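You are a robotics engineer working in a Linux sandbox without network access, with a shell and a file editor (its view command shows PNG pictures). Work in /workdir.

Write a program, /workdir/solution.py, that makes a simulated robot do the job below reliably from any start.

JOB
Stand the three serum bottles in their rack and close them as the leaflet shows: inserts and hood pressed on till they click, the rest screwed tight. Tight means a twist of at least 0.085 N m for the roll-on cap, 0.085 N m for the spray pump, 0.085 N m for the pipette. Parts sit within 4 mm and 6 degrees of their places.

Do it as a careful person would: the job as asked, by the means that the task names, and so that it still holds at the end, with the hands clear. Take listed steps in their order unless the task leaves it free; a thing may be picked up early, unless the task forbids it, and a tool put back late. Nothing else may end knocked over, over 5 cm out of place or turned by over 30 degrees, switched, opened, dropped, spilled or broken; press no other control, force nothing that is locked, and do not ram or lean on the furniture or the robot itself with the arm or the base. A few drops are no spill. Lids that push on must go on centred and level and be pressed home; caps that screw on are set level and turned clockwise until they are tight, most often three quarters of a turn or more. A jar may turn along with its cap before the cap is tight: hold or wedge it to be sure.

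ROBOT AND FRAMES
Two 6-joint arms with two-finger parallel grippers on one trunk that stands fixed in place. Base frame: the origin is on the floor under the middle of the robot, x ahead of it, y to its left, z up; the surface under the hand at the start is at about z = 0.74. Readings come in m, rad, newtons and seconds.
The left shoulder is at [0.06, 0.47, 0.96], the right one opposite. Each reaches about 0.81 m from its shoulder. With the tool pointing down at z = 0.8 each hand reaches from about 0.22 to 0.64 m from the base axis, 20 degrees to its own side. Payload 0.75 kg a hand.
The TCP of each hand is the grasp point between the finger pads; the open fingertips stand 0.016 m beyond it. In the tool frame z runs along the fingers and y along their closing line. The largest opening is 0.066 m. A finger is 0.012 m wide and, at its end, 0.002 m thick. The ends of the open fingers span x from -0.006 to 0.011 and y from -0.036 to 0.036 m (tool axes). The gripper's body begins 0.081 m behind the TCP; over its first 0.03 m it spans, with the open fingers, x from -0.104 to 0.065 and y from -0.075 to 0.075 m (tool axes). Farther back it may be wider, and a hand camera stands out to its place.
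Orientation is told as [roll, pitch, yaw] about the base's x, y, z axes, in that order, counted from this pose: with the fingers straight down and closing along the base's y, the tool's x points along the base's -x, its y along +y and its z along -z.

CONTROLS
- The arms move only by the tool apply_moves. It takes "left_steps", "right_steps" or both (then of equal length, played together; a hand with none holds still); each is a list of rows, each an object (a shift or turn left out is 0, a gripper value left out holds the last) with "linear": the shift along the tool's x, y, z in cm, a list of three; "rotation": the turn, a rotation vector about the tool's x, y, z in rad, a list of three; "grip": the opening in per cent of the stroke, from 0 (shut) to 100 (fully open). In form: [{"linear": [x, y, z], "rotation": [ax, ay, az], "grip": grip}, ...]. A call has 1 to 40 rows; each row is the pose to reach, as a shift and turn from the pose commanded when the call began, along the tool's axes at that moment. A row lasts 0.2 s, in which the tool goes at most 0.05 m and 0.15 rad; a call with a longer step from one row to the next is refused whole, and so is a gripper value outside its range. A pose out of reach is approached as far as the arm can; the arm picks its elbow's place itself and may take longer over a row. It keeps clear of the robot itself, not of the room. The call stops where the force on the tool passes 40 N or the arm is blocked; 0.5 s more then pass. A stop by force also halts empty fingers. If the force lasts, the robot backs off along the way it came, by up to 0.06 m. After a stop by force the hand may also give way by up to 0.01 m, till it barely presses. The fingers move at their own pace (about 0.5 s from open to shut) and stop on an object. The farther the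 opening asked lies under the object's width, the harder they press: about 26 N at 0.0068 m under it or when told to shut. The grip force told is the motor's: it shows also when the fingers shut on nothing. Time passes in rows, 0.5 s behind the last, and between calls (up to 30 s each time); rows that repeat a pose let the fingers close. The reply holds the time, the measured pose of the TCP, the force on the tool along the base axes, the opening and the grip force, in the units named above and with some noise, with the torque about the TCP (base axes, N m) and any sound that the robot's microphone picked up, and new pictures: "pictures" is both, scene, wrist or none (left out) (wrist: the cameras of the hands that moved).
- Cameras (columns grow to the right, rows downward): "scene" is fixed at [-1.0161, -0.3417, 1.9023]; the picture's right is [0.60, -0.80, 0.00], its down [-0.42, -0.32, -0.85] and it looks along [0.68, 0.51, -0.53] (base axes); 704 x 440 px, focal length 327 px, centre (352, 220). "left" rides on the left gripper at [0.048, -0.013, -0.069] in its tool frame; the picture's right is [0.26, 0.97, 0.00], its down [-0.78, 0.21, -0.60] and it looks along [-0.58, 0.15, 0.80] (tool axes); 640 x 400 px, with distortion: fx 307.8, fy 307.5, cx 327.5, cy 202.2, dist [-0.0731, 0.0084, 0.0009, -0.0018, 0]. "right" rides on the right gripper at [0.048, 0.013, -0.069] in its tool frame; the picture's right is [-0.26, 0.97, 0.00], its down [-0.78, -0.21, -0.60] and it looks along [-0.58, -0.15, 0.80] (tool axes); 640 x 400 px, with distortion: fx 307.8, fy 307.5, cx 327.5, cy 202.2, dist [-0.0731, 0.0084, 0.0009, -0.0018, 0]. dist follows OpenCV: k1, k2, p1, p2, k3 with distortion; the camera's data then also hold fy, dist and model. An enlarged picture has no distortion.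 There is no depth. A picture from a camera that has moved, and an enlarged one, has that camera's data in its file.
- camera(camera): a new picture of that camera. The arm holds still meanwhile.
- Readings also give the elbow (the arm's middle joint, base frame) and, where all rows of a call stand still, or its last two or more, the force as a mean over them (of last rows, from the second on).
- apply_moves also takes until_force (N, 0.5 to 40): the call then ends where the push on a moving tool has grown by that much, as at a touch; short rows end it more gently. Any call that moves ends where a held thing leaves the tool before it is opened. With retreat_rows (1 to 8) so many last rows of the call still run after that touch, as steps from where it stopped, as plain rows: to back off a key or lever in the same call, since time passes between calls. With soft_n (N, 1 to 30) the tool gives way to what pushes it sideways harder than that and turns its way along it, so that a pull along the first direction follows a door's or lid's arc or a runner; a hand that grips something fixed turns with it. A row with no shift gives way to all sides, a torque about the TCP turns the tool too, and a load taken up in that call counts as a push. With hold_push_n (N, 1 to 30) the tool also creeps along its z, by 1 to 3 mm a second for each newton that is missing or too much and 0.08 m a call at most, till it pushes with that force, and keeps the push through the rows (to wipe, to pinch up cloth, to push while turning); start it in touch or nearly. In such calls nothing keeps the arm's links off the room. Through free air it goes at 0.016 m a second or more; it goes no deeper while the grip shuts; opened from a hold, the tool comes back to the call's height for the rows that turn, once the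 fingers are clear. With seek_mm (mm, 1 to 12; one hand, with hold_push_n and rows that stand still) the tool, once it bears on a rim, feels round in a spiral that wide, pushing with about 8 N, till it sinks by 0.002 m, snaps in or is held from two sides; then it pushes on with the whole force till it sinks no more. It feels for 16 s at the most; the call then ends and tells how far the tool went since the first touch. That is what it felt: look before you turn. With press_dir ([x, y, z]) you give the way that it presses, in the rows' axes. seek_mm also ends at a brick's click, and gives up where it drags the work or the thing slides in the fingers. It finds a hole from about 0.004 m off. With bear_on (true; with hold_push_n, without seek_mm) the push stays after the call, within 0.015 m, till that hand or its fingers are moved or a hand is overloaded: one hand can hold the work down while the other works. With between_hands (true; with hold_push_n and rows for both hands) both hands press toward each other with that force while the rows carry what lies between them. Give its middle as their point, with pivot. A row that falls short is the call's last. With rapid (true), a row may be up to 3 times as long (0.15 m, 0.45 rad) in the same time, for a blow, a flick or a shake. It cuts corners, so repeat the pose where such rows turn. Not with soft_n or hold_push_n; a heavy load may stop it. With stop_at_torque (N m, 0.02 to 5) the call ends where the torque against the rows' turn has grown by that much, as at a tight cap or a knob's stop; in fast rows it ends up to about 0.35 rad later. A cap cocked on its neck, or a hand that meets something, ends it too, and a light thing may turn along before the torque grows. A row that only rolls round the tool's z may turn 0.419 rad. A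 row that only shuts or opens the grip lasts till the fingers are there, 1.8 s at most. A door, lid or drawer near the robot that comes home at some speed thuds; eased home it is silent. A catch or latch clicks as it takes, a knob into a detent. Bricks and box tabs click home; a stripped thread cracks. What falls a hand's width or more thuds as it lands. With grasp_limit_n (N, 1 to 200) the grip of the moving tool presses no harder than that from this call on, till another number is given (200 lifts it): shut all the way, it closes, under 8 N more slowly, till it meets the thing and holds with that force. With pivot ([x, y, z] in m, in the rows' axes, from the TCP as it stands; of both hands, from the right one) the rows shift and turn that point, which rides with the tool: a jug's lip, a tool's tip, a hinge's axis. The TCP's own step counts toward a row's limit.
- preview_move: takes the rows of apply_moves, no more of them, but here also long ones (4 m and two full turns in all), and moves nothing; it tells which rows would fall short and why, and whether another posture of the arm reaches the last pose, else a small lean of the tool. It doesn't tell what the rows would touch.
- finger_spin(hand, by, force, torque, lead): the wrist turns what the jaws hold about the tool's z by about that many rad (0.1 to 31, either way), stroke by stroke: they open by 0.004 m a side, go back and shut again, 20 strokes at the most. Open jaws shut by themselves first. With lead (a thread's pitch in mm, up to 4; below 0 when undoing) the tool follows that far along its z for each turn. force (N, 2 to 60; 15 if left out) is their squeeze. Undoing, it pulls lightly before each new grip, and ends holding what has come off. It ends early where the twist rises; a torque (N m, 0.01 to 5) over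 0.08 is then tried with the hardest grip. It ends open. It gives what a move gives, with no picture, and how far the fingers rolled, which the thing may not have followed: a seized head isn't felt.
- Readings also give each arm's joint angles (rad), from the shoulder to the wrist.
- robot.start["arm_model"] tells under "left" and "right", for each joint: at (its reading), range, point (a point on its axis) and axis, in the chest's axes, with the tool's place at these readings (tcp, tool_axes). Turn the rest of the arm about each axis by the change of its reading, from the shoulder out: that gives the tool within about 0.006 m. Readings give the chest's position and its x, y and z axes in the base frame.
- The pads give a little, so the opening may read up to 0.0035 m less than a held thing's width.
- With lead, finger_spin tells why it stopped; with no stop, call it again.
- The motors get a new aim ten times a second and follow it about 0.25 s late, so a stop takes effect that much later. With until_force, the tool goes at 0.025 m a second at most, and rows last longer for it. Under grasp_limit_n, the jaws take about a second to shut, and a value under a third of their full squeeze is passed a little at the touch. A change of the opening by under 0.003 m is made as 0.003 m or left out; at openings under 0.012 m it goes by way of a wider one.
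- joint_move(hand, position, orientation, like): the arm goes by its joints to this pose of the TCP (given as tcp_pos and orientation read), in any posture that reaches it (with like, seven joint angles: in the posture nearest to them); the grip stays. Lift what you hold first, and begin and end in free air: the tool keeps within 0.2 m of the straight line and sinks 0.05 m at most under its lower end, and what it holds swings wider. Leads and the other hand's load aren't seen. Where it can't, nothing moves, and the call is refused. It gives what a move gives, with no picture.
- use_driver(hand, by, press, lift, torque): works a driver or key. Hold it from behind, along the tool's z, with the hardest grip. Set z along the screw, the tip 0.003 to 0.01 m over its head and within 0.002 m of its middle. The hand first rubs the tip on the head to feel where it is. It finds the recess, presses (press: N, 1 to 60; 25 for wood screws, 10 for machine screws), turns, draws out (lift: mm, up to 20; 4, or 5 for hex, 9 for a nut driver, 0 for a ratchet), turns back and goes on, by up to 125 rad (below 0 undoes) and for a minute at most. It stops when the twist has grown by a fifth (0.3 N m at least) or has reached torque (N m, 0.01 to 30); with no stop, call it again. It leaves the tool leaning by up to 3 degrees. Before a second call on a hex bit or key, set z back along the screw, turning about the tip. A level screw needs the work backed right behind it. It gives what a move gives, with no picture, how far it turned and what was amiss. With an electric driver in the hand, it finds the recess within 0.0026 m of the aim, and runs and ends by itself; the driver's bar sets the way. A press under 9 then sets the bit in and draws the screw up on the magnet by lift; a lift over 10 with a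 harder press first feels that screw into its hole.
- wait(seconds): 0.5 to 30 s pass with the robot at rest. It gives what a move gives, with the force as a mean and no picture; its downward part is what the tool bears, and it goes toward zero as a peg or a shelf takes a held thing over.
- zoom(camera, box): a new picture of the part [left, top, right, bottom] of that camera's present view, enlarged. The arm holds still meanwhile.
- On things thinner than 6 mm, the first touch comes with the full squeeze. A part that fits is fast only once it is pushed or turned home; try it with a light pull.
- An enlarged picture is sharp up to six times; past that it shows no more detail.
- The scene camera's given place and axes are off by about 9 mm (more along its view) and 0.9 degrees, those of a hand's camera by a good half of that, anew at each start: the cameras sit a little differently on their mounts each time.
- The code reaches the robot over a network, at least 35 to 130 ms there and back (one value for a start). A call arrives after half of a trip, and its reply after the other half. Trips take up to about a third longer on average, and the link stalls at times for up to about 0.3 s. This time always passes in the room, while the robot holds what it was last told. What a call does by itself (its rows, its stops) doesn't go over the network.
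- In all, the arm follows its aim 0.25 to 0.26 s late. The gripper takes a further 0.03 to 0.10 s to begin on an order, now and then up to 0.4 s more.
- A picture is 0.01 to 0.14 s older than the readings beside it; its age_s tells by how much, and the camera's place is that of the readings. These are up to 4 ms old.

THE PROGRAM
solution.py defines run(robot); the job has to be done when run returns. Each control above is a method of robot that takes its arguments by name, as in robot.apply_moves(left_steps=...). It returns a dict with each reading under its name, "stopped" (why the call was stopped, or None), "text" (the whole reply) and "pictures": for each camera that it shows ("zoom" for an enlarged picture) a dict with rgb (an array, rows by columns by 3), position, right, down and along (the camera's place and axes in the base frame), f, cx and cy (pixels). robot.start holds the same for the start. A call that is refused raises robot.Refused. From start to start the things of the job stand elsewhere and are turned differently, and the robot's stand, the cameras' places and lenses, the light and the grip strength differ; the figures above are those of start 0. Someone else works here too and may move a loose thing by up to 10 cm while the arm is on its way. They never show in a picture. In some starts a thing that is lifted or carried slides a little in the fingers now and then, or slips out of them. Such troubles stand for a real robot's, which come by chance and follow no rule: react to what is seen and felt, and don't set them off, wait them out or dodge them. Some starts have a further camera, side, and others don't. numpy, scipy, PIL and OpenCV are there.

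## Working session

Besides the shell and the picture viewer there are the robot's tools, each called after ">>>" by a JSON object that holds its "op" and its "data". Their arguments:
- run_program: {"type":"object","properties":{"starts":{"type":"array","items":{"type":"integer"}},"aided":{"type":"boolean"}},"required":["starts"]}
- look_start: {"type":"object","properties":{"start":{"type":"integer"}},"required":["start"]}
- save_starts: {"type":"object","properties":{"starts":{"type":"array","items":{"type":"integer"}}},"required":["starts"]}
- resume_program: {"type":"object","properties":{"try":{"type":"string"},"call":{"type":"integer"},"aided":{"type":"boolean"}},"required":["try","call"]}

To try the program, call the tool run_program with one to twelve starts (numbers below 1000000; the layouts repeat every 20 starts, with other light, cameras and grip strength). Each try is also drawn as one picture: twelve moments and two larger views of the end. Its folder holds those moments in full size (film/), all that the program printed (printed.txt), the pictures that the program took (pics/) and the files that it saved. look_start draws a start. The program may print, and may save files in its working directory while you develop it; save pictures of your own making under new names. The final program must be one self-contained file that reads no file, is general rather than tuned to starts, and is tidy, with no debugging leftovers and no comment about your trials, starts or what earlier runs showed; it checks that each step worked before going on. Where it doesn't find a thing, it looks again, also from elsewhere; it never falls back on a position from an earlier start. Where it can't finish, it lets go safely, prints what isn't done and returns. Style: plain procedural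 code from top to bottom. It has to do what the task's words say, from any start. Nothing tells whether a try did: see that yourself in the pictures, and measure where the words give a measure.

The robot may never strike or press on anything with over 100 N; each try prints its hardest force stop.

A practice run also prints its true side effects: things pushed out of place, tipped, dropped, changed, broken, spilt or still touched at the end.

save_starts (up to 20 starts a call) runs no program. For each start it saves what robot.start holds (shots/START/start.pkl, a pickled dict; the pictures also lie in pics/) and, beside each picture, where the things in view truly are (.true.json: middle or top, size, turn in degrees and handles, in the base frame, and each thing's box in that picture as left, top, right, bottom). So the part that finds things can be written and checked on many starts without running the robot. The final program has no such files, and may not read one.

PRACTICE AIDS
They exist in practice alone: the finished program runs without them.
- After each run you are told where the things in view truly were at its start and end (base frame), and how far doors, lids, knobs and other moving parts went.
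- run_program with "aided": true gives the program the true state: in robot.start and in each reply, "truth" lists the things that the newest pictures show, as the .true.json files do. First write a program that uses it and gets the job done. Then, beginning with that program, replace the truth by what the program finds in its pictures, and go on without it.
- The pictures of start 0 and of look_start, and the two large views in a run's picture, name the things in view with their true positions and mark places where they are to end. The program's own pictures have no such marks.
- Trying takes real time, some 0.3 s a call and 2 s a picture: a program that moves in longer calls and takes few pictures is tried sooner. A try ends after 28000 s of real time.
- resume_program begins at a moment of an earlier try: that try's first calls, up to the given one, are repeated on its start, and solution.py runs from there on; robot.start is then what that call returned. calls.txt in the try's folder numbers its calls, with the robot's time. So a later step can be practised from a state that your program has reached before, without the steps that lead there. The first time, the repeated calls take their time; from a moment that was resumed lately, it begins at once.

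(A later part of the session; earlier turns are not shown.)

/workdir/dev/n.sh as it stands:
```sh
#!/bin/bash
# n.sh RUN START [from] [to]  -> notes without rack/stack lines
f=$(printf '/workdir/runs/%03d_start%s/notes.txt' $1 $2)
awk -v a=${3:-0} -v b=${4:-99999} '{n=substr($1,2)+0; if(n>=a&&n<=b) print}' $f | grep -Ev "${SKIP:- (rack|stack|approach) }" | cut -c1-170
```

>>> {"op": "run_program", "data": {"starts": [44,48,49,50,51,52,53,54,55,56], "aided": true}}

```text
start 44: the program ran to its end; ended at 1457 s after 717 calls; force stops 0; side effects: sr pump is still touched; picture: runs/032_start44/film.png
truly, at the start (base frame, m): bottle rack middle [0.438, -0.201, 0.757], turned 103.0 degrees; lemon serum bottle middle [0.401, 0.107, 0.776], turned -173.0 degrees; rose serum bottle middle [0.582, -0.175, 0.776], turned -65.0 degrees; turmeric serum bottle middle [0.321, -0.072, 0.776], turned -49.0 degrees; roll-on cap middle [0.487, -0.062, 0.753], turned 114.0 degrees; spray pump middle [0.571, -0.268, 0.753], turned -55.0 degrees; pump hood middle [0.577, 0.002, 0.753], turned -47.0 degrees; pipette middle [0.522, -0.445, 0.753], turned 87.0 degrees; pipette block middle [0.46, -0.34, 0.766], turned -90.0 degrees; honey pot middle [0.35, 0.165, 0.766], turned -90.0 degrees; flour pot middle [0.44, 0.165, 0.763], turned -90.0 degrees; cork stopper middle [0.525, 0.165, 0.75], turned -90.0 degrees; juice beaker middle [0.35, 0.245, 0.765], turned -90.0 degrees; strainer middle [0.45, 0.245, 0.75], turned -90.0 degrees; reamer cone middle [0.55, 0.245, 0.764], turned -90.0 degrees; cut lemon middle [0.325, 0.35, 0.757], turned -90.0 degrees
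truly, at the end (base frame, m): bottle rack middle [0.438, -0.201, 0.757], turned 103.0 degrees; lemon serum bottle middle [0.451, -0.259, 0.788], turned -79.0 degrees; rose serum bottle middle [0.438, -0.201, 0.788], turned -77.0 degrees; turmeric serum bottle middle [0.425, -0.142, 0.788], turned 13.0 degrees; roll-on cap middle [0.451, -0.259, 0.827], turned -4.0 degrees; spray pump middle [0.435, -0.202, 0.851], turned -40.0 degrees; pump hood middle [0.577, 0.002, 0.753], turned -47.0 degrees; neck wiper middle [0.425, -0.142, 0.822], turned 1.0 degrees; pipette middle [0.522, -0.445, 0.753], turned 87.0 degrees; pipette block middle [0.46, -0.34, 0.766], turned -90.0 degrees; serum leaflet middle [0.773, -0.212, 0.873], turned -97.0 degrees; stirring spoon middle [0.331, 0.54, 0.761], turned -90.0 degrees; cut lemon middle [0.325, 0.35, 0.757], turned -90.0 degrees; spoon rest middle [0.33, 0.545, 0.747], turned -90.0 degrees; mask board middle [0.475, 0.45, 0.76], turned -90.0 degrees; juice beaker middle [0.35, 0.245, 0.765], turned -90.0 degrees
n frame(pose[:3, :3].T, -pose[:3, :3].T @ pose[:3, 3])
solution.py:618: RuntimeWarning: invalid value encountered in matmul
  shows[shows] = ~screened(shape, carry(back, camera[:3, 3]), carry(back @ pose, points[shows]))
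solution.py:1560: RuntimeWarning: overflow encountered in matmul
  THINGS[name] = change @ THINGS[name]
solution.py:67: RuntimeWarning: invalid value encountered in matmul
  return frame(pose[:3, :3].T, -pose[:3, :3].T @ pose[:3, 3])
solution.py:71: RuntimeWarning: invalid value encountered in matmul
  return np.asarray(points) @ pose[:3, :3].T + pose[:3, 3]
solution.py:1558: RuntimeWarning: invalid value encountered in matmul
  change = pose @ inverse(THINGS[names[0]])
solution.py:1560: RuntimeWarning: invalid value encountered in matmul
  THINGS[name] = change @ THINGS[name]
The right arm cannot reach there in a straight line.
solution.py:807: RuntimeWarning: invalid value encountered in cast
  index = np.clip((points[..., :2] - MAP_CORNER) / MAP_STEP + 0.5, 0, np.array(MAP_SIZE) - 1).astype(int)
Traceback (most recent call last):
  File "solution.py", line 2083, in run
    try: main(Logged(robot))
         ~~~~^^^^^^^^^^^^^^^
  File "solution.py", line 2043, in run
    while to_do and persist(6, do_step, to_do[0]):
                    ~~~~~~~^^^^^^^^^^^^^^^^^^^^^^
  File "solution.py", line 2023, in persist
    free_hands()
    ~~~~~~~~~~^^
  File "solution.py", line 2015, in free_hands
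    lay_down(hand)
    ~~~~~~~~^^^^^^
  File "solution.py", line 1719, in lay_down
    name, (pose, tool) = arm['held'], way_down(hand, wish)
                                      ~~~~~~~~^^^^^^^^^^^^
  File "solution.py", line 1703, in way_down
    name, held, maps = arm['held'], inverse(arm['grip']), maps_without()
                                                          ~~~~~~~~~~~~^^
  File "solution.py", line 1439, in maps_without
    return obstacles(names, 0.003), obstacles(names, 0.009)
           ~~~~~~~~~^^^^^^^^^^^^^^
  File "solution.py", line 821, in obstacles
    heights = np.maximum(WORLD['heights'], heights_of(name for name in THINGS if name not in leave_out))
                                           ~~~~~~~~~~^^^^^^^^^^^^^^^^^^^^^^^^^^^^^^^^^^^^^^^^^^^^^^^^^^
  File "solution.py", line 815, in heights_of
    np.maximum.at(heights, cells_of(points), points[:, 2] - WORLD['table'])
    ~~~~~~~~~~~~~^^^^^^^^^^^^^^^^^^^^^^^^^^^^^^^^^^^^^^^^^^^^^^^^^^^^^^^^^^
IndexError: index -9223372036854775808 is out of bounds for axis 0 with size 600

start 48: the program ran to its end; ended at 1373 s after 697 calls; force stops 0; side effects: none; picture: runs/032_start48/film.png
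truly, at the start (base frame, m): bottle rack middle [0.479, -0.215, 0.757], turned 39.0 degrees; lemon serum bottle middle [0.324, -0.143, 0.776], turned 97.0 degrees; rose serum bottle middle [0.524, 0.051, 0.776], turned 164.0 degrees; turmeric serum bottle middle [0.555, -0.067, 0.776], turned 2.0 degrees; roller ball middle [0.348, -0.354, 0.749], turned 16.0 degrees; roll-on cap middle [0.42, 0.064, 0.753], turned 132.0 degrees; pump hood middle [0.507, -0.047, 0.753], turned -94.0 degrees; neck wiper middle [0.302, -0.37, 0.746], turned -48.0 degrees; pipette middle [0.424, -0.062, 0.753], turned -141.0 degrees; honey pot middle [0.35, 0.165, 0.766], turned -90.0 degrees; flour pot middle [0.44, 0.165, 0.763], turned -90.0 degrees; juice beaker middle [0.35, 0.245, 0.765], turned -90.0 degrees; cork stopper middle [0.525, 0.165, 0.75], turned -90.0 degrees; strainer middle [0.45, 0.245, 0.75], turned -90.0 degrees; pipette block middle [0.46, -0.34, 0.766], turned -90.0 degrees; cut lemon middle [0.325, 0.35, 0.757], turned -90.0 degrees
truly, at the end (base frame, m): bottle rack middle [0.479, -0.215, 0.757], turned 39.0 degrees; lemon serum bottle middle [0.432, -0.252, 0.788], turned 36.0 degrees; rose serum bottle middle [0.479, -0.215, 0.788], turned 39.0 degrees; turmeric serum bottle middle [0.526, -0.177, 0.788], turned 39.0 degrees; roll-on cap middle [0.432, -0.252, 0.827], turned 112.0 degrees; pump hood middle [0.507, -0.047, 0.753], turned -94.0 degrees; neck wiper middle [0.526, -0.177, 0.822], turned -39.0 degrees; pipette middle [0.424, -0.062, 0.753], turned -141.0 degrees; stirring spoon middle [0.331, 0.54, 0.761], turned -90.0 degrees; cut lemon middle [0.325, 0.35, 0.757], turned -90.0 degrees; pipette block middle [0.46, -0.34, 0.766],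 turned -90.0 degrees; spoon rest middle [0.33, 0.545, 0.747], turned -90.0 degrees; mask board middle [0.475, 0.45, 0.76], turned -90.0 degrees; juice beaker middle [0.35, 0.245, 0.765], turned -90.0 degrees; strainer middle [0.45, 0.245, 0.75], turned -90.0 degrees; honey pot middle [0.35, 0.165, 0.766], turned -90.0 degrees
The roller is no longer where it was.
The cap is tight but not down.
The cap was not where it had been.
The cap does not sit in its place.
The cap does not sit in its place.
The cap does not sit in its place.
  sqnorm = x.dot(x)
  s = (x.conj() * x).real
The cap does not sit in its place.
Not done: cap, pump, hood, pipette

start 49: the program ran to its end; ended at 1272 s after 637 calls; force stops 0; side effects: none; picture: runs/032_start49/film.png
truly, at the start (base frame, m): bottle rack middle [0.494, -0.145, 0.757], turned 75.0 degrees; lemon serum bottle middle [0.372, -0.001, 0.776], turned -40.0 degrees; rose serum bottle middle [0.321, 0.101, 0.776], turned -102.0 degrees; turmeric serum bottle middle [0.329, -0.079, 0.776], turned 9.0 degrees; roll-on cap middle [0.599, -0.011, 0.753], turned -50.0 degrees; spray pump middle [0.61, -0.331, 0.753], turned 88.0 degrees; pump hood middle [0.307, -0.194, 0.753], turned -120.0 degrees; neck wiper middle [0.309, 0.02, 0.746], turned -2.0 degrees; pipette middle [0.38, -0.165, 0.753], turned -101.0 degrees; honey pot middle [0.35, 0.165, 0.766], turned -90.0 degrees; pipette block middle [0.46, -0.34, 0.766], turned -90.0 degrees; flour pot middle [0.44, 0.165, 0.763], turned -90.0 degrees; juice beaker middle [0.35, 0.245, 0.765], turned -90.0 degrees; cork stopper middle [0.525, 0.165, 0.75], turned -90.0 degrees; strainer middle [0.45, 0.245, 0.75], turned -90.0 degrees; reamer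 cone middle [0.55, 0.245, 0.764], turned -90.0 degrees
truly, at the end (base frame, m): bottle rack middle [0.496, -0.145, 0.757], turned 76.0 degrees; lemon serum bottle middle [0.484, -0.201, 0.791], turned -15.0 degrees; rose serum bottle middle [0.497, -0.145, 0.788], turned -104.0 degrees; turmeric serum bottle middle [0.511, -0.088, 0.788], turned -14.0 degrees; roll-on cap middle [0.488, -0.199, 0.83], turned -43.0 degrees; spray pump middle [0.61, -0.331, 0.753], turned 88.0 degrees; pump hood middle [0.307, -0.194, 0.753], turned -120.0 degrees; neck wiper middle [0.511, -0.088, 0.822], turned -17.0 degrees; pipette middle [0.38, -0.165, 0.753], turned -101.0 degrees; stirring spoon middle [0.331, 0.54, 0.761], turned -90.0 degrees; cut lemon middle [0.325, 0.35, 0.757], turned -90.0 degrees; pipette block middle [0.46, -0.34, 0.766], turned -90.0 degrees; spoon rest middle [0.33, 0.545, 0.747], turned -90.0 degrees; mask board middle [0.475, 0.45, 0.76], turned -90.0 degrees; juice beaker middle [0.35, 0.245, 0.765], turned -90.0 degrees; strainer middle [0.45, 0.245, 0.75], turned -90.0 degrees
The hand could not turn about the cap.
The hand could not turn about the cap.
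  s = (x.conj() * x).real
solution.py:67: RuntimeWarning: overflow encountered in matmul
  return frame(pose[:3, :3].T, -pose[:3, :3].T @ pose[:3, 3])
solution.py:618: RuntimeWarning: invalid value encountered in matmul
  shows[shows] = ~screened(shape, carry(back, camera[:3, 3]), carry(back @ pose, points[shows]))
  sqnorm = x.dot(x)
The cap does not sit in its place.
solution.py:130: RuntimeWarning: overflow encountered in matmul
  cosine = (w @ w - upper ** 2 - FOREARM ** 2) / (2 * upper * FOREARM)
solution.py:1560: RuntimeWarning: overflow encountered in matmul
  THINGS[name] = change @ THINGS[name]
solution.py:71: RuntimeWarning: invalid value encountered in matmul
  return np.asarray(points) @ pose[:3, :3].T + pose[:3, 3]
Traceback (most recent call last):
  File "solution.py", line 2083, in run
    try: main(Logged(robot))
         ~~~~^^^^^^^^^^^^^^^
  File "solution.py", line 2043, in run
    while to_do and persist(6, do_step, to_do[0]):
                    ~~~~~~~^^^^^^^^^^^^^^^^^^^^^^
  File "solution.py", line 2024, in persist
    action(*arguments)
    ~~~~~~^^^^^^^^^^^^
  File "solution.py", line 2116, in do_step
    note('STEP', name); save_state('st_' + name); _do_step(name)
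                                                  ~~~~~~~~^^^^^^
  File "solution.py", line 1987, in do_step
    check_seat(hand, name)
    ~~~~~~~~~~^^^^^^^^^^^^
  File "solution.py", line 1832, in check_seat
    near = enlarge(picture, carry(THINGS[name], UP * (shape['height'] - 0.012)), 0.034)
  File "solution.py", line 1000, in enlarge
    reply = call('zoom', camera=picture['hand'], box=[int(v) for v in (*(middle - half), *(middle + half))])
                                                      ~~~^^^
ValueError: cannot convert float NaN to integer

start 50: the program ran to its end; ended at 1388 s after 719 calls; force stops 0; side effects: none; picture: runs/032_start50/film.png
truly, at the start (base frame, m): bottle rack middle [0.46, -0.244, 0.757], turned -106.0 degrees; lemon serum bottle middle [0.479, -0.077, 0.776], turned -152.0 degrees; rose serum bottle middle [0.447, -0.014, 0.776], turned 94.0 degrees; turmeric serum bottle middle [0.578, -0.121, 0.776], turned 16.0 degrees; roller ball middle [0.455, 0.042, 0.749], turned -1.0 degrees; roll-on cap middle [0.593, -0.186, 0.753], turned 122.0 degrees; spray pump middle [0.325, -0.293, 0.753], turned 133.0 degrees; pump hood middle [0.289, -0.177, 0.753], turned -58.0 degrees; neck wiper middle [0.385, -0.096, 0.746], turned 149.0 degrees; pipette middle [0.315, -0.393, 0.753], turned 13.0 degrees; pipette block middle [0.46, -0.39, 0.766], turned -90.0 degrees; honey pot middle [0.35, 0.115, 0.766], turned -90.0 degrees; flour pot middle [0.44, 0.115, 0.763], turned -90.0 degrees; juice beaker middle [0.35, 0.195, 0.765], turned -90.0 degrees; strainer middle [0.45, 0.195, 0.75], turned -90.0 degrees; cork stopper middle [0.525, 0.115, 0.75], turned -90.0 degrees
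truly, at the end (base frame, m): bottle rack middle [0.46, -0.244, 0.757], turned -106.0 degrees; lemon serum bottle middle [0.476, -0.187, 0.788], turned -109.0 degrees; rose serum bottle middle [0.461, -0.244, 0.788], turned 164.0 degrees; turmeric serum bottle middle [0.443, -0.302, 0.788], turned 74.0 degrees; roller ball middle [0.476, -0.187, 0.828], turned 93.0 degrees; roll-on cap middle [0.476, -0.187, 0.827], turned -24.0 degrees; spray pump middle [0.461, -0.244, 0.813], turned 164.0 degrees; pump hood middle [0.289, -0.177, 0.753], turned -58.0 degrees; neck wiper middle [0.443, -0.302, 0.822], turned 132.0 degrees; pipette middle [0.315, -0.393, 0.753], turned 13.0 degrees; pipette block middle [0.46, -0.39, 0.766], turned -90.0 degrees; serum leaflet middle [0.735, -0.355, 0.873], turned -90.0 degrees; stirring spoon middle [0.331, 0.49, 0.761], turned -90.0 degrees; spoon rest middle [0.33, 0.495, 0.747], turned -90.0 degrees; cut lemon middle [0.325, 0.3, 0.757], turned -90.0 degrees; mask board middle [0.475, 0.4, 0.76], turned -90.0 degrees
The rose has slipped out of the fingers.
The pump cannot be reached to screw it on.
 save_state('st_' + name); _do_step(name)
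                                                  ~~~~~~~~^^^^^^
  File "solution.py", line 1993, in do_step
    elif name not in BOTTLES and check_seat(screw(name), name) > 3 * MM:
                                            ~~~~~^^^^^^
  File "solution.py", line 1934, in screw
    come_to(hand, name, frame(rot_z(first)) @ hold, SHAPES[name]['height'] - HOLDS[name][0] * MM - 0.006)
    ~~~~~~~^^^^^^^^^^^^^^^^^^^^^^^^^^^^^^^^^^^^^^^^^^^^^^^^^^^^^^^^^^^^^^^^^^^^^^^^^^^^^^^^^^^^^^^^^^^^^^
  File "solution.py", line 1867, in come_to
    slide(hand, shifted(THINGS[name] @ hold, UP * height))
    ~~~~~^^^^^^^^^^^^^^^^^^^^^^^^^^^^^^^^^^^^^^^^^^^^^^^^^
  File "solution.py", line 1322, in slide
    path = line_path(hand, ARM[hand]['q'], goal, step)
  File "solution.py", line 303, in line_path
    whole = gap(goal, pose)
  File "solution.py", line 85, in gap
    return np.r_[goal[:3, 3] - pose[:3, 3], rotvec(goal[:3, :3] @ pose[:3, :3].T)]
                                            ~~~~~~^^^^^^^^^^^^^^^^^^^^^^^^^^^^^^^
  File "solution.py", line 47, in rotvec
    return Rotation.from_matrix(matrix).as_rotvec()
           ~~~~~~~~~~~~~~~~~~~~^^^^^^^^
  File "scipy/spatial/transform/_rotation.pyx", line 1143, in scipy.spatial.transform._rotation.Rotation.from_matrix
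ValueError: Non-positive determinant (left-handed or null coordinate frame) in rotation matrix 0: [[ 469.63 -145.88   -6.71]
 [-148.63   46.17    2.12]
 [   0.01   -0.01    1.  ]].

start 51: the program ran to its end; ended at 1469 s after 755 calls; force stops 0; side effects: none; picture: runs/032_start51/film.png
truly, at the start (base frame, m): bottle rack middle [0.487, -0.223, 0.757], turned -90.0 degrees; lemon serum bottle middle [0.311, -0.248, 0.776], turned -148.0 degrees; rose serum bottle middle [0.466, -0.03, 0.776], turned 88.0 degrees; turmeric serum bottle middle [0.322, -0.124, 0.776], turned 174.0 degrees; roller ball middle [0.399, -0.026, 0.749], turned -15.0 degrees; roll-on cap middle [0.574, -0.383, 0.753], turned -55.0 degrees; spray pump middle [0.584, -0.139, 0.753], turned 53.0 degrees; pump hood middle [0.352, -0.372, 0.753], turned -31.0 degrees; neck wiper middle [0.37, -0.243, 0.746], turned -146.0 degrees; pipette middle [0.591, -0.275, 0.753], turned -94.0 degrees; honey pot middle [0.35, 0.065, 0.766], turned -90.0 degrees; flour pot middle [0.44, 0.065, 0.763], turned -90.0 degrees; juice beaker middle [0.35, 0.145, 0.765], turned -90.0 degrees; strainer middle [0.45, 0.145, 0.75], turned -90.0 degrees; cork stopper middle [0.525, 0.065, 0.75], turned -90.0 degrees; reamer cone middle [0.55, 0.145, 0.764], turned -90.0 degrees
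truly, at the end (base frame, m): bottle rack middle [0.487, -0.223, 0.757], turned -90.0 degrees; lemon serum bottle middle [0.487, -0.163, 0.788], turned -90.0 degrees; rose serum bottle middle [0.487, -0.222, 0.788], turned 0.0 degrees; turmeric serum bottle middle [0.487, -0.282, 0.788], turned 180.0 degrees; roller ball middle [0.487, -0.163, 0.828], turned 156.0 degrees; roll-on cap middle [0.487, -0.163, 0.827], turned 141.0 degrees; spray pump middle [0.584, -0.139, 0.753], turned 53.0 degrees; pump hood middle [0.352, -0.372, 0.753], turned -31.0 degrees; neck wiper middle [0.487, -0.282, 0.822], turned -145.0 degrees; pipette middle [0.591, -0.275, 0.753], turned -94.0 degrees; stirring spoon middle [0.331, 0.44, 0.761], turned -90.0 degrees; spoon rest middle [0.33, 0.445, 0.747], turned -90.0 degrees; pipette block middle [0.46, -0.44, 0.766], turned -90.0 degrees; mask board middle [0.475, 0.35, 0.76], turned -90.0 degrees; cut lemon middle [0.325, 0.25, 0.757], turned -90.0 degrees; paste bowl middle [0.445, 0.59, 0.764], turned -90.0 degrees
The roller cannot be put in its place as it is held.
The roller cannot be put in its place as it is held.
The roller cannot be put in its place as it is held.
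The roller cannot be put in its place as it is held.
The hand could not turn about the cap.
The cap was not where it had been.
The rack was not found.
The cap does not sit in its place.
The cap does not sit in its place.
The cap does not sit in its place.
Not done: cap, pump, hood, pipette

start 52: the program ran to its end; ended at 3094 s after 1224 calls; force stops 0; side effects: none; picture: runs/032_start52/film.png
truly, at the start (base frame, m): bottle rack middle [0.566, -0.173, 0.757], turned 82.0 degrees; lemon serum bottle middle [0.422, 0.101, 0.776], turned 71.0 degrees; rose serum bottle middle [0.464, -0.031, 0.776], turned 75.0 degrees; turmeric serum bottle middle [0.324, -0.013, 0.776], turned -37.0 degrees; roll-on cap middle [0.545, 0.001, 0.753], turned -139.0 degrees; spray pump middle [0.407, -0.13, 0.753], turned 27.0 degrees; pump hood middle [0.474, 0.056, 0.753], turned 152.0 degrees; pipette middle [0.403, -0.04, 0.753], turned -65.0 degrees; honey pot middle [0.35, 0.165, 0.766], turned -90.0 degrees; pipette block middle [0.46, -0.34, 0.766], turned -90.0 degrees; flour pot middle [0.44, 0.165, 0.763], turned -90.0 degrees; juice beaker middle [0.35, 0.245, 0.765], turned -90.0 degrees; cork stopper middle [0.525, 0.165, 0.75], turned -90.0 degrees; strainer middle [0.45, 0.245, 0.75], turned -90.0 degrees; reamer cone middle [0.55, 0.245, 0.764], turned -90.0 degrees; cut lemon middle [0.325, 0.35, 0.757], turned -90.0 degrees
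truly, at the end (base frame, m): bottle rack middle [0.566, -0.173, 0.757], turned 82.0 degrees; lemon serum bottle middle [0.558, -0.232, 0.788], turned 80.0 degrees; rose serum bottle middle [0.566, -0.172, 0.788], turned -8.0 degrees; turmeric serum bottle middle [0.573, -0.113, 0.788], turned -98.0 degrees; roll-on cap middle [0.558, -0.232, 0.827], turned -78.0 degrees; spray pump middle [0.334, -0.241, 0.752], turned 134.0 degrees; pipette middle [0.403, -0.04, 0.753], turned -65.0 degrees; stirring spoon middle [0.331, 0.54, 0.761], turned -90.0 degrees; cut lemon middle [0.325, 0.35, 0.757], turned -90.0 degrees; pipette block middle [0.46, -0.34, 0.766], turned -90.0 degrees; spoon rest middle [0.33, 0.545, 0.747], turned -90.0 degrees; mask board middle [0.475, 0.45, 0.76], turned -90.0 degrees; juice beaker middle [0.35, 0.245, 0.765], turned -90.0 degrees; strainer middle [0.45, 0.245, 0.75], turned -90.0 degrees; honey pot middle [0.35, 0.165, 0.766], turned -90.0 degrees; paste bowl middle [0.445, 0.69, 0.764], turned -90.0 degrees
The right arm cannot reach there in a straight line.
The pump was not found.
The pump was not found.
The pump was not found.
The pump was not found.
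The pump was not found.
Not done: pump, hood, pipette

start 53: the program ran to its end; ended at 1656 s after 696 calls; force stops 0; side effects: none; picture: runs/032_start53/film.png
truly, at the start (base frame, m): bottle rack middle [0.47, -0.17, 0.757], turned -90.0 degrees; lemon serum bottle middle [0.346, -0.404, 0.776], turned 173.0 degrees; rose serum bottle middle [0.55, -0.019, 0.776], turned -32.0 degrees; turmeric serum bottle middle [0.367, -0.184, 0.776], turned -89.0 degrees; roller ball middle [0.337, 0.02, 0.749], turned 174.0 degrees; roll-on cap middle [0.553, -0.157, 0.753], turned -8.0 degrees; spray pump middle [0.377, -0.277, 0.753], turned 2.0 degrees; pump hood middle [0.565, -0.309, 0.753], turned 110.0 degrees; honey pot middle [0.35, 0.165, 0.766], turned -90.0 degrees; flour pot middle [0.44, 0.165, 0.763], turned -90.0 degrees; juice beaker middle [0.35, 0.245, 0.765], turned -90.0 degrees; pipette block middle [0.46, -0.34, 0.766], turned -90.0 degrees; cork stopper middle [0.525, 0.165, 0.75], turned -90.0 degrees; strainer middle [0.45, 0.245, 0.75], turned -90.0 degrees; reamer cone middle [0.55, 0.245, 0.764], turned -90.0 degrees; cut lemon middle [0.325, 0.35, 0.757], turned -90.0 degrees
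truly, at the end (base frame, m): bottle rack middle [0.475, -0.189, 0.757], turned -94.0 degrees; lemon serum bottle middle [0.488, -0.145, 0.796], turned -123.0 degrees; rose serum bottle middle [0.475, -0.19, 0.788], turned -94.0 degrees; turmeric serum bottle middle [0.471, -0.249, 0.788], turned -4.0 degrees; roller ball middle [0.493, 0.186, 0.749], turned 177.0 degrees; roll-on cap middle [0.553, -0.157, 0.753], turned -8.0 degrees; spray pump middle [0.377, -0.277, 0.753], turned 2.0 degrees; pipette middle [0.291, -0.26, 0.753], turned -72.0 degrees; cut lemon middle [0.325, 0.35, 0.757], turned -90.0 degrees; spoon rest middle [0.33, 0.545, 0.747], turned -90.0 degrees; pipette block middle [0.46, -0.34, 0.766], turned -90.0 degrees; mask board middle [0.475, 0.45, 0.76], turned -90.0 degrees; juice beaker middle [0.35, 0.245, 0.765], turned -90.0 degrees; strainer middle [0.45, 0.245, 0.75], turned -90.0 degrees; honey pot middle [0.35, 0.165, 0.766], turned -90.0 degrees; paste bowl middle [0.445, 0.69, 0.764], turned -90.0 degrees
The lemon has slipped out of the fingers.
The roller has not clicked.
The roller does not sit in its place.
The roller cannot be taken in a way that suits.
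The roller cannot be taken in a way that suits.
The roller cannot be taken in a way that suits.
The roller cannot be taken in a way that suits.
Not done: roller, wiper, cap, pump, hood, pipette

start 54: the program ran to its end; ended at 1590 s after 774 calls; force stops 0; side effects: none; picture: runs/032_start54/film.png
truly, at the start (base frame, m): bottle rack middle [0.623, -0.153, 0.757], turned 116.0 degrees; lemon serum bottle middle [0.647, -0.017, 0.776], turned -96.0 degrees; rose serum bottle middle [0.46, 0.086, 0.776], turned -35.0 degrees; turmeric serum bottle middle [0.616, 0.082, 0.776], turned -51.0 degrees; roller ball middle [0.415, 0.029, 0.749], turned -115.0 degrees; roll-on cap middle [0.486, 0.029, 0.753], turned 163.0 degrees; spray pump middle [0.461, -0.252, 0.753], turned 153.0 degrees; pump hood middle [0.647, -0.392, 0.753], turned 20.0 degrees; neck wiper middle [0.474, -0.106, 0.746], turned 4.0 degrees; pipette middle [0.405, -0.035, 0.753], turned 2.0 degrees; honey pot middle [0.45, 0.165, 0.766], turned -90.0 degrees; juice beaker middle [0.45, 0.245, 0.765], turned -90.0 degrees; flour pot middle [0.54, 0.165, 0.763], turned -90.0 degrees; pipette block middle [0.56, -0.34, 0.766], turned -90.0 degrees; strainer middle [0.55, 0.245, 0.75], turned -90.0 degrees; cut lemon middle [0.425, 0.35, 0.757], turned -90.0 degrees
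truly, at the end (base frame, m): bottle rack middle [0.614, -0.158, 0.757], turned 116.0 degrees; lemon serum bottle middle [0.647, -0.017, 0.776], turned -96.0 degrees; rose serum bottle middle [0.607, -0.127, 0.81], turned -59.0 degrees; turmeric serum bottle middle [0.616, 0.082, 0.776], turned -51.0 degrees; roller ball middle [0.415, 0.029, 0.749], turned -115.0 degrees; roll-on cap middle [0.486, 0.029, 0.753], turned 163.0 degrees; spray pump middle [0.461, -0.252, 0.753], turned 153.0 degrees; pump hood middle [0.647, -0.392, 0.753], turned 20.0 degrees; neck wiper middle [0.474, -0.106, 0.746], turned 4.0 degrees; pipette middle [0.405, -0.035, 0.753], turned 2.0 degrees; cut lemon middle [0.425, 0.35, 0.757], turned -90.0 degrees; spoon rest middle [0.43, 0.545, 0.747], turned -90.0 degrees; juice beaker middle [0.45, 0.245, 0.765], turned -90.0 degrees; pipette block middle [0.56, -0.34, 0.766], turned -90.0 degrees; mask board middle [0.575, 0.45, 0.76], turned -90.0 degrees; honey pot middle [0.45, 0.165, 0.766], turned -90.0 degrees
The rose does not sit in its place.
The rose does not go into its place.
The rack was not found.
The rack was not found.
The rack was not found.
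The rose was not found.
Not done: rose, lemon, turmeric, roller, wiper, cap, pump, hood, pipette

start 55: the program ran to its end; ended at 3032 s after 1161 calls; force stops 0; side effects: none; picture: runs/032_start55/film.png
truly, at the start (base frame, m): bottle rack middle [0.483, -0.123, 0.757], turned -85.0 degrees; lemon serum bottle middle [0.402, 0.033, 0.776], turned 77.0 degrees; rose serum bottle middle [0.35, -0.248, 0.776], turned 102.0 degrees; turmeric serum bottle middle [0.518, 0.048, 0.776], turned 39.0 degrees; roller ball middle [0.297, 0.001, 0.749], turned -121.0 degrees; roll-on cap middle [0.53, -0.275, 0.753], turned -117.0 degrees; spray pump middle [0.368, -0.13, 0.753], turned 58.0 degrees; pump hood middle [0.324, -0.327, 0.753], turned 76.0 degrees; pipette middle [0.326, -0.385, 0.753], turned 8.0 degrees; honey pot middle [0.35, 0.165, 0.766], turned -90.0 degrees; flour pot middle [0.44, 0.165, 0.763], turned -90.0 degrees; pipette block middle [0.46, -0.34, 0.766], turned -90.0 degrees; juice beaker middle [0.35, 0.245, 0.765], turned -90.0 degrees; cork stopper middle [0.525, 0.165, 0.75], turned -90.0 degrees; strainer middle [0.45, 0.245, 0.75], turned -90.0 degrees; reamer cone middle [0.55, 0.245, 0.764], turned -90.0 degrees
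truly, at the end (base frame, m): bottle rack middle [0.483, -0.123, 0.757], turned -85.0 degrees; lemon serum bottle middle [0.478, -0.062, 0.788], turned 95.0 degrees; rose serum bottle middle [0.483, -0.123, 0.788], turned 95.0 degrees; turmeric serum bottle middle [0.488, -0.182, 0.788], turned 95.0 degrees; roller ball middle [0.478, -0.062, 0.828], turned -91.0 degrees; roll-on cap middle [0.38, -0.487, 0.753], turned 76.0 degrees; spray pump middle [0.368, -0.13, 0.753], turned 58.0 degrees; pump hood middle [0.324, -0.327, 0.753], turned 76.0 degrees; neck wiper middle [0.488, -0.182, 0.822], turned 31.0 degrees; pipette middle [0.326, -0.385, 0.753], turned 8.0 degrees; stirring spoon middle [0.331, 0.54, 0.761], turned -90.0 degrees; cut lemon middle [0.325, 0.35, 0.757], turned -90.0 degrees; pipette block middle [0.46, -0.34, 0.766], turned -90.0 degrees; spoon rest middle [0.33, 0.545, 0.747], turned -90.0 degrees; mask board middle [0.475, 0.45, 0.76], turned -90.0 degrees; juice beaker middle [0.35, 0.245, 0.765], turned -90.0 degrees
The rack was not found.
The cap was not found.
The cap was not found.
The cap was not found.
The cap was not found.
The cap was not found.
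Not done: cap, pump, hood, pipette

start 56: the program ran to its end; ended at 1621 s after 838 calls; force stops 0; side effects: none; picture: runs/032_start56/film.png
truly, at the start (base frame, m): bottle rack middle [0.471, -0.193, 0.757], turned -92.0 degrees; lemon serum bottle middle [0.321, -0.041, 0.776], turned -89.0 degrees; rose serum bottle middle [0.46, 0.046, 0.776], turned 27.0 degrees; turmeric serum bottle middle [0.564, -0.036, 0.776], turned -17.0 degrees; roller ball middle [0.591, -0.21, 0.749], turned -44.0 degrees; roll-on cap middle [0.395, -0.113, 0.753], turned -26.0 degrees; spray pump middle [0.32, -0.242, 0.753], turned -41.0 degrees; pump hood middle [0.599, -0.148, 0.753], turned -92.0 degrees; neck wiper middle [0.41, -0.035, 0.746], turned 128.0 degrees; pipette middle [0.449, -0.45, 0.753], turned 122.0 degrees; honey pot middle [0.35, 0.165, 0.766], turned -90.0 degrees; flour pot middle [0.44, 0.165, 0.763], turned -90.0 degrees; pipette block middle [0.46, -0.34, 0.766], turned -90.0 degrees; juice beaker middle [0.35, 0.245, 0.765], turned -90.0 degrees; cork stopper middle [0.525, 0.165, 0.75], turned -90.0 degrees; strainer middle [0.45, 0.245, 0.75], turned -90.0 degrees
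truly, at the end (base frame, m): bottle rack middle [0.471, -0.193, 0.757], turned -92.0 degrees; lemon serum bottle middle [0.473, -0.133, 0.788], turned -95.0 degrees; rose serum bottle middle [0.471, -0.193, 0.788], turned 85.0 degrees; turmeric serum bottle middle [0.47, -0.253, 0.788], turned -2.0 degrees; roller ball middle [0.473, -0.133, 0.828], turned 108.0 degrees; roll-on cap middle [0.473, -0.133, 0.827], turned -61.0 degrees; spray pump middle [0.471, -0.193, 0.807], turned -73.0 degrees; pump hood middle [0.599, -0.148, 0.753], turned -92.0 degrees; neck wiper middle [0.47, -0.253, 0.822], turned 109.0 degrees; pipette middle [0.449, -0.45, 0.753], turned 122.0 degrees; pipette block middle [0.46, -0.34, 0.766], turned -90.0 degrees; serum leaflet middle [0.767, -0.166, 0.873], turned -82.0 degrees; stirring spoon middle [0.331, 0.54, 0.761], turned -90.0 degrees; cut lemon middle [0.325, 0.35, 0.757], turned -90.0 degrees; spoon rest middle [0.33, 0.545, 0.747], turned -90.0 degrees; mask board middle [0.475, 0.45, 0.76], turned -90.0 degrees
  s = (x.conj() * x).real
solution.py:1560: RuntimeWarning: overflow encountered in matmul
  THINGS[name] = change @ THINGS[name]
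solution.py:67: RuntimeWarning: invalid value encountered in matmul
  return frame(pose[:3, :3].T, -pose[:3, :3].T @ pose[:3, 3])
solution.py:618: RuntimeWarning: invalid value encountered in matmul
  shows[shows] = ~screened(shape, carry(back, camera[:3, 3]), carry(back @ pose, points[shows]))
solution.py:71: RuntimeWarning: invalid value encountered in add
  return np.asarray(points) @ pose[:3, :3].T + pose[:3, 3]
solution.py:71: RuntimeWarning: invalid value encountered in matmul
  return np.asarray(points) @ pose[:3, :3].T + pose[:3, 3]
solution.py:807: RuntimeWarning: invalid value encountered in cast
  index = np.clip((points[..., :2] - MAP_CORNER) / MAP_STEP + 0.5, 0, np.array(MAP_SIZE) - 1).astype(int)
Traceback (most recent call last):
  File "solution.py", line 2083, in run
    try: main(Logged(robot))
         ~~~~^^^^^^^^^^^^^^^
  File "solution.py", line 2043, in run
    while to_do and persist(6, do_step, to_do[0]):
                    ~~~~~~~^^^^^^^^^^^^^^^^^^^^^^
  File "solution.py", line 2024, in persist
    action(*arguments)
    ~~~~~~^^^^^^^^^^^^
  File "solution.py", line 2116, in do_step
    note('STEP', name); save_state('st_' + name); _do_step(name)
                                                  ~~~~~~~~^^^^^^
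  File "solution.py", line 1993, in do_step
    elif name not in BOTTLES and check_seat(screw(name), name) > 3 * MM:
                                 ~~~~~~~~~~^^^^^^^^^^^^^^^^^^^
  File "solution.py", line 1829, in check_seat
    travel(hand, q)
    ~~~~~~^^^^^^^^^
  File "solution.py", line 905, in travel
    wide, tight = obstacles(margin=margin), obstacles(margin=0)
                  ~~~~~~~~~^^^^^^^^^^^^^^^
  File "solution.py", line 821, in obstacles
    heights = np.maximum(WORLD['heights'], heights_of(name for name in THINGS if name not in leave_out))
                                           ~~~~~~~~~~^^^^^^^^^^^^^^^^^^^^^^^^^^^^^^^^^^^^^^^^^^^^^^^^^^
  File "solution.py", line 815, in heights_of
    np.maximum.at(heights, cells_of(points), points[:, 2] - WORLD['table'])
    ~~~~~~~~~~~~~^^^^^^^^^^^^^^^^^^^^^^^^^^^^^^^^^^^^^^^^^^^^^^^^^^^^^^^^^^
IndexError: index -9223372036854775808 is out of bounds for axis 0 with size 600
```

```bash
cd /workdir; SKIP=' (approach) ' dev/n.sh 32 54 0 420 | cut -c1-150
```

```text
#141 STEP rose
#151 inspect rose 0.87 1.00 [467.5,85.3,740.9]
#151 direct rose 1.54 right -31.0
#151 relay rose 1.83 left [426.0,81.0,740.3]
#165 held rose 31.1 0.66 [0.1,-0.2,6.0,16.1]
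#168 held rose 31.1 0.70 [-0.8,-0.2,-1.2,-43.6]
#168 rack 0.97 [0.0,-0.3,0.7,3.4]
#171 held rose 31.1 0.67 [0.2,0.1,1.6,53.8]
#171 rack 0.99 [0.2,-0.1,0.4,3.4]
#183 left rose 19.0 [-0.3,0.0] 27.9 ros@[623,-153,805] y-64 t2 ros@[623,-153,805] y-64 t2
#186 held rose 31.1 0.68 [1.4,0.7,-3.7,-54.3]
#186 rack 0.99 [0.3,-0.4,0.5,2.2]
#200 left rose 19.0 [-0.2,-0.3] 23.2 ros@[623,-153,805] y-64 t3 ros@[623,-153,805] y-64 t3
#203 held rose 31.1 0.90 [3.8,-0.2,3.8,-110.7]
#203 rack 1.00 [0.5,-0.5,0.5,0.9]
#215 left rose 19.0 [-1.1,0.0] 14.7 ros@[623,-153,805] y-64 t3 ros@[623,-153,805] y-64 t3
#218 held rose 31.1 0.75 [-0.7,-0.0,-1.4,-98.9]
#218 rack 1.00 [-0.1,-0.5,0.8,5.1]
#237 left rose 19.0 [-0.6,-1.0] 3.0 ros@[620,-155,793] y-64 t6 ros@[620,-155,793] y-64 t6
#241 rack 0.54 [1.5,-0.1,0.4,-0.8]
#241 rack 0.54 [1.5,-0.1,0.4,-0.8]
#242 seat rose 0.60 [-1.4,-1.0,1.2] 4.0 ros@[617,-156,788] y-64 t0
#244 rack 0.50 [1.4,0.0,0.5,-1.1]
#244 rack 0.50 [1.4,0.0,0.5,-1.1]
#245 seat rose 0.83 [-4.1,-2.5,0.9] 0.78 ros@[617,-156,788] y-64 t0
#247 rack 0.41 [-0.8,-1.1,0.3,-0.1]
#247 rack 0.41 [-0.8,-1.0,0.3,-0.1]
#248 seat rose 0.33 [-0.8,-2.8,1.9] 2.40 ros@[617,-156,788] y-64 t0
#251 rack 0.32 [-0.4,-1.3,0.0,-3.2]
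#251 rack 0.33 [-0.4,-1.3,0.0,-3.1]
#252 seat rose 0.38 [0.7,-1.4,1.4] 0.64 ros@[617,-156,788] y-64 t0
#252 TROUBLE the rose does not sit in its place
#255 STEP rose
#265 inspect rose 0.77 1.00 [623.6,-158.4,752.9]
#265 direct rose 0.96 right -24.0
#278 held rose 31.1 0.85 [-0.4,0.0,-0.6,-14.0]
#281 held rose 31.1 0.86 [-0.3,-0.1,0.0,-16.5]
#281 rack 0.54 [1.4,0.0,0.6,-1.7]
#281 rack 0.54 [1.4,0.0,0.6,-1.7]
#285 rack 0.28 [1.1,0.1,0.5,1.0]
#285 rack 0.28 [1.1,0.1,0.5,1.1]
#285 rack 0.30 [-0.3,-0.8,-0.1,-0.9]
#285 rack 0.87 [-4.3,-1.8,-0.5,-12.5]
#288 held rose 31.1 0.90 [0.1,0.0,-0.1,-2.7]
#288 rack 0.54 [1.3,-0.1,0.6,-1.3]
#288 rack 0.54 [1.3,-0.1,0.6,-1.3]
#291 held rose 31.1 0.89 [-0.1,-0.0,0.2,4.3]
#291 rack 0.53 [1.3,-0.1,0.6,-1.7]
#291 rack 0.53 [1.3,-0.1,0.6,-1.7]
#303 left rose 19.0 [-0.3,0.0] 23.1 ros@[624,-153,810] y-64 t1 ros@[624,-153,810] y-64 t1
#306 held rose 31.1 0.92 [0.0,0.0,-0.0,-0.9]
#306 rack 0.57 [1.4,-0.3,0.5,-1.0]
#318 left rose 19.0 [-0.2,-0.3] 22.5 ros@[625,-153,810] y-64 t0 ros@[625,-153,810] y-64 t0
#321 held rose 31.1 0.93 [-0.0,0.1,0.0,0.4]
#321 rack 0.57 [1.4,0.1,0.5,-2.0]
#333 left rose 19.0 [-1.1,0.0] 22.5 ros@[624,-153,810] y-64 t0 ros@[624,-153,810] y-64 t0
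#336 held rose 31.1 0.91 [0.0,0.0,0.0,-0.7]
#336 rack 0.56 [1.6,-0.1,0.6,-2.0]
#345 left rose 19.0 [-0.6,-1.0] 22.2 ros@[624,-153,810] y-64 t0 ros@[624,-153,810] y-64 t0
#348 held rose 31.1 0.90 [0.0,-0.0,-0.0,-0.5]
#348 rack 0.57 [1.5,-0.1,0.7,-1.4]
#352 left rose 19.0 [-0.6,1.0] 22.4 ros@[625,-151,810] y-64 t0 ros@[625,-151,810] y-64 t0
#355 held rose 31.1 0.91 [0.1,-0.0,-0.2,-3.3]
#355 rack 0.54 [1.5,0.2,0.6,-2.3]
#355 rack 0.54 [1.5,0.2,0.6,-2.3]
#367 left rose 19.0 [1.1,-0.0] 22.9 ros@[625,-152,810] y-63 t1 ros@[625,-152,810] y-63 t1
#370 held rose 31.1 0.92 [-0.1,0.0,0.2,1.6]
#370 rack 0.56 [1.5,-0.1,0.6,-0.9]
#382 left rose 19.0 [0.5,-1.0] 22.3 ros@[625,-152,810] y-64 t0 ros@[625,-152,810] y-64 t0
#385 held rose 31.1 0.89 [0.1,-0.1,-0.3,-2.5]
#385 rack 0.54 [1.4,-0.2,0.6,-0.6]
#385 rack 0.54 [1.4,-0.2,0.6,-0.8]
#397 left rose 19.0 [0.5,1.0] 22.9 ros@[625,-152,810] y-64 t0 ros@[625,-152,810] y-64 t0
#400 held rose 31.1 0.90 [-0.0,0.1,-0.1,-7.6]
#400 rack 0.57 [1.6,-0.2,0.6,-0.8]
#406 left rose 19.0 [-0.3,0.0] 22.2 ros@[624,-152,810] y-64 t0 ros@[624,-152,810] y-64 t0
#409 held rose 31.1 0.91 [0.0,-0.0,-0.1,-0.8]
#409 rack 0.54 [1.5,-0.1,0.6,-1.6]
#409 rack 0.54 [1.5,-0.1,0.6,-1.6]
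```

```bash
cd /workdir; SKIP=' (approach|rack|stack) ' dev/n.sh 32 53 0 620 | cut -c1-150 | grep -v " held "
```

```text
#139 STEP rose
#151 inspect rose 0.86 1.00 [550.2,-26.3,741.7]
#151 direct rose 1.60 right -24.0
#151 relay rose 1.54 right [624.0,-465.0,741.2]
#173 left rose 19.0 [-0.3,0.0] 18.3 ros@[472,-169,806] y-90 t1 ros@[472,-169,806] y-90 t1
#191 left rose 19.0 [-0.2,-0.3] 0.63 ros@[471,-170,788] y-90 t1 ros@[471,-170,788] y-90 t1
#196 seat rose 0.92 [0.3,-0.6,0.3] 2.20 ros@[470,-171,788] y-90 t0
#196 STEP lemon
#206 inspect lemon 0.86 1.00 [340.4,-408.3,741.0]
#206 direct lemon 0.19 right -0.00
#218 TROUBLE the lemon has slipped out of the fingers
#221 STEP lemon
#241 inspect lemon 0.91 0.98 [378.9,-422.8,756.8]
#241 direct lemon 2.88 right -55.0
#241 relay lemon 2.77 right [351.0,-499.6,757.2]
#277 left lemon 19.0 [-0.3,0.0] 18.8 lem@[471,-111,807] y-90 t4 lem@[471,-111,807] y-90 t4
#285 left lemon 19.0 [-0.2,-0.3] 20.7 lem@[470,-106,809] y-89 t5 lem@[470,-106,809] y-89 t5
#295 left lemon 19.0 [-1.1,0.0] 14.1 lem@[470,-103,809] y-90 t19 lem@[470,-103,809] y-90 t19
#305 left lemon 19.0 [-0.6,-1.0] 13.5 lem@[470,-105,808] y-90 t16 lem@[470,-105,808] y-90 t16
#310 seat lemon 0.88 [-0.5,-0.0,1.7] 1.22 lem@[471,-124,793] y-90 t48
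#310 STEP turmeric
#319 inspect turmeric 0.85 0.96 [364.9,-188.7,740.5]
#319 direct turmeric 0.27 right -0.00
#347 left turmeric 19.0 [-0.3,0.0] 0.94 tur@[471,-229,788] y0 t0 tur@[471,-229,788] y0 t0
#352 seat turmeric 0.94 [-0.2,0.5,1.2] 1.17 tur@[471,-229,788] y0 t0
#352 STEP roller
#362 inspect roller 0.94 1.00 [326.3,17.8,749.8]
#362 direct roller 3.1 left -65.0
#362 relay roller 2.40 left [313.3,103.7,749.8]
#397 inspect roller 0.93 1.00 [312.3,103.3,749.5]
#397 direct roller 2.10 right 65.0
#425 left roller 8.0 [-0.3,0.0] -3.7 rol@[467,-108,823] y168 t1 lem@[471,-124,793] y-90 t48
#430 seat roller 0.72 [-0.4,0.6,-1.1] 0.84 rol@[493,186,749] y177 t90
#453 stopped stopped in row 19 (right hand): the arm was blocked (hand on something outside); the commanded pose is now the measured one
#453 pressed roller right 0.00 26  rol@[493,186,749] y177 t90
#456 TROUBLE the roller has not clicked
#459 STEP roller
#461 seat roller 0.31 [-0.4,-1.1,5.1] 0.74 rol@[493,186,749] y177 t90
#464 seat roller 0.38 [0.2,1.4,1.0] 1.19 rol@[493,186,749] y177 t90
#467 seat roller 0.58 [1.1,0.7,0.5] 1.83 rol@[493,186,749] y177 t90
#471 seat roller 0.00 [0.0,0.1,0.6] 0.02 rol@[493,186,749] y177 t90
#471 TROUBLE the roller does not sit in its place
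#474 STEP roller
#483 inspect roller 0.23 0.41 [467.9,-108.7,816.3]
#542 inspect roller 0.97 1.00 [497.9,191.7,749.4]
#542 direct roller inf None False
#542 relay roller inf None None
#552 inspect roller 0.95 1.00 [497.9,191.8,749.3]
#552 direct roller inf None False
#552 relay roller inf None None
#561 inspect roller 0.97 1.00 [498.1,191.3,749.3]
#561 direct roller inf None False
#561 relay roller inf None None
#571 inspect roller 0.83 1.00 [497.8,191.5,749.3]
#571 direct roller inf None False
#571 relay roller inf None None
#571 TROUBLE the roller cannot be taken in a way that suits
#574 STEP roller
#583 inspect roller 0.97 1.00 [498.0,191.4,749.4]
#583 direct roller inf None False
#583 relay roller inf None None
#592 inspect roller 0.97 1.00 [497.9,191.8,749.5]
#592 direct roller inf None False
#592 relay roller inf None None
#601 inspect roller 0.96 1.00 [498.0,191.6,749.5]
#601 direct roller inf None False
#601 relay roller inf None None
#610 inspect roller 0.96 1.00 [497.6,191.8,749.7]
#610 direct roller inf None False
#610 relay roller inf None None
#610 TROUBLE the roller cannot be taken in a way that suits
#613 STEP roller
```

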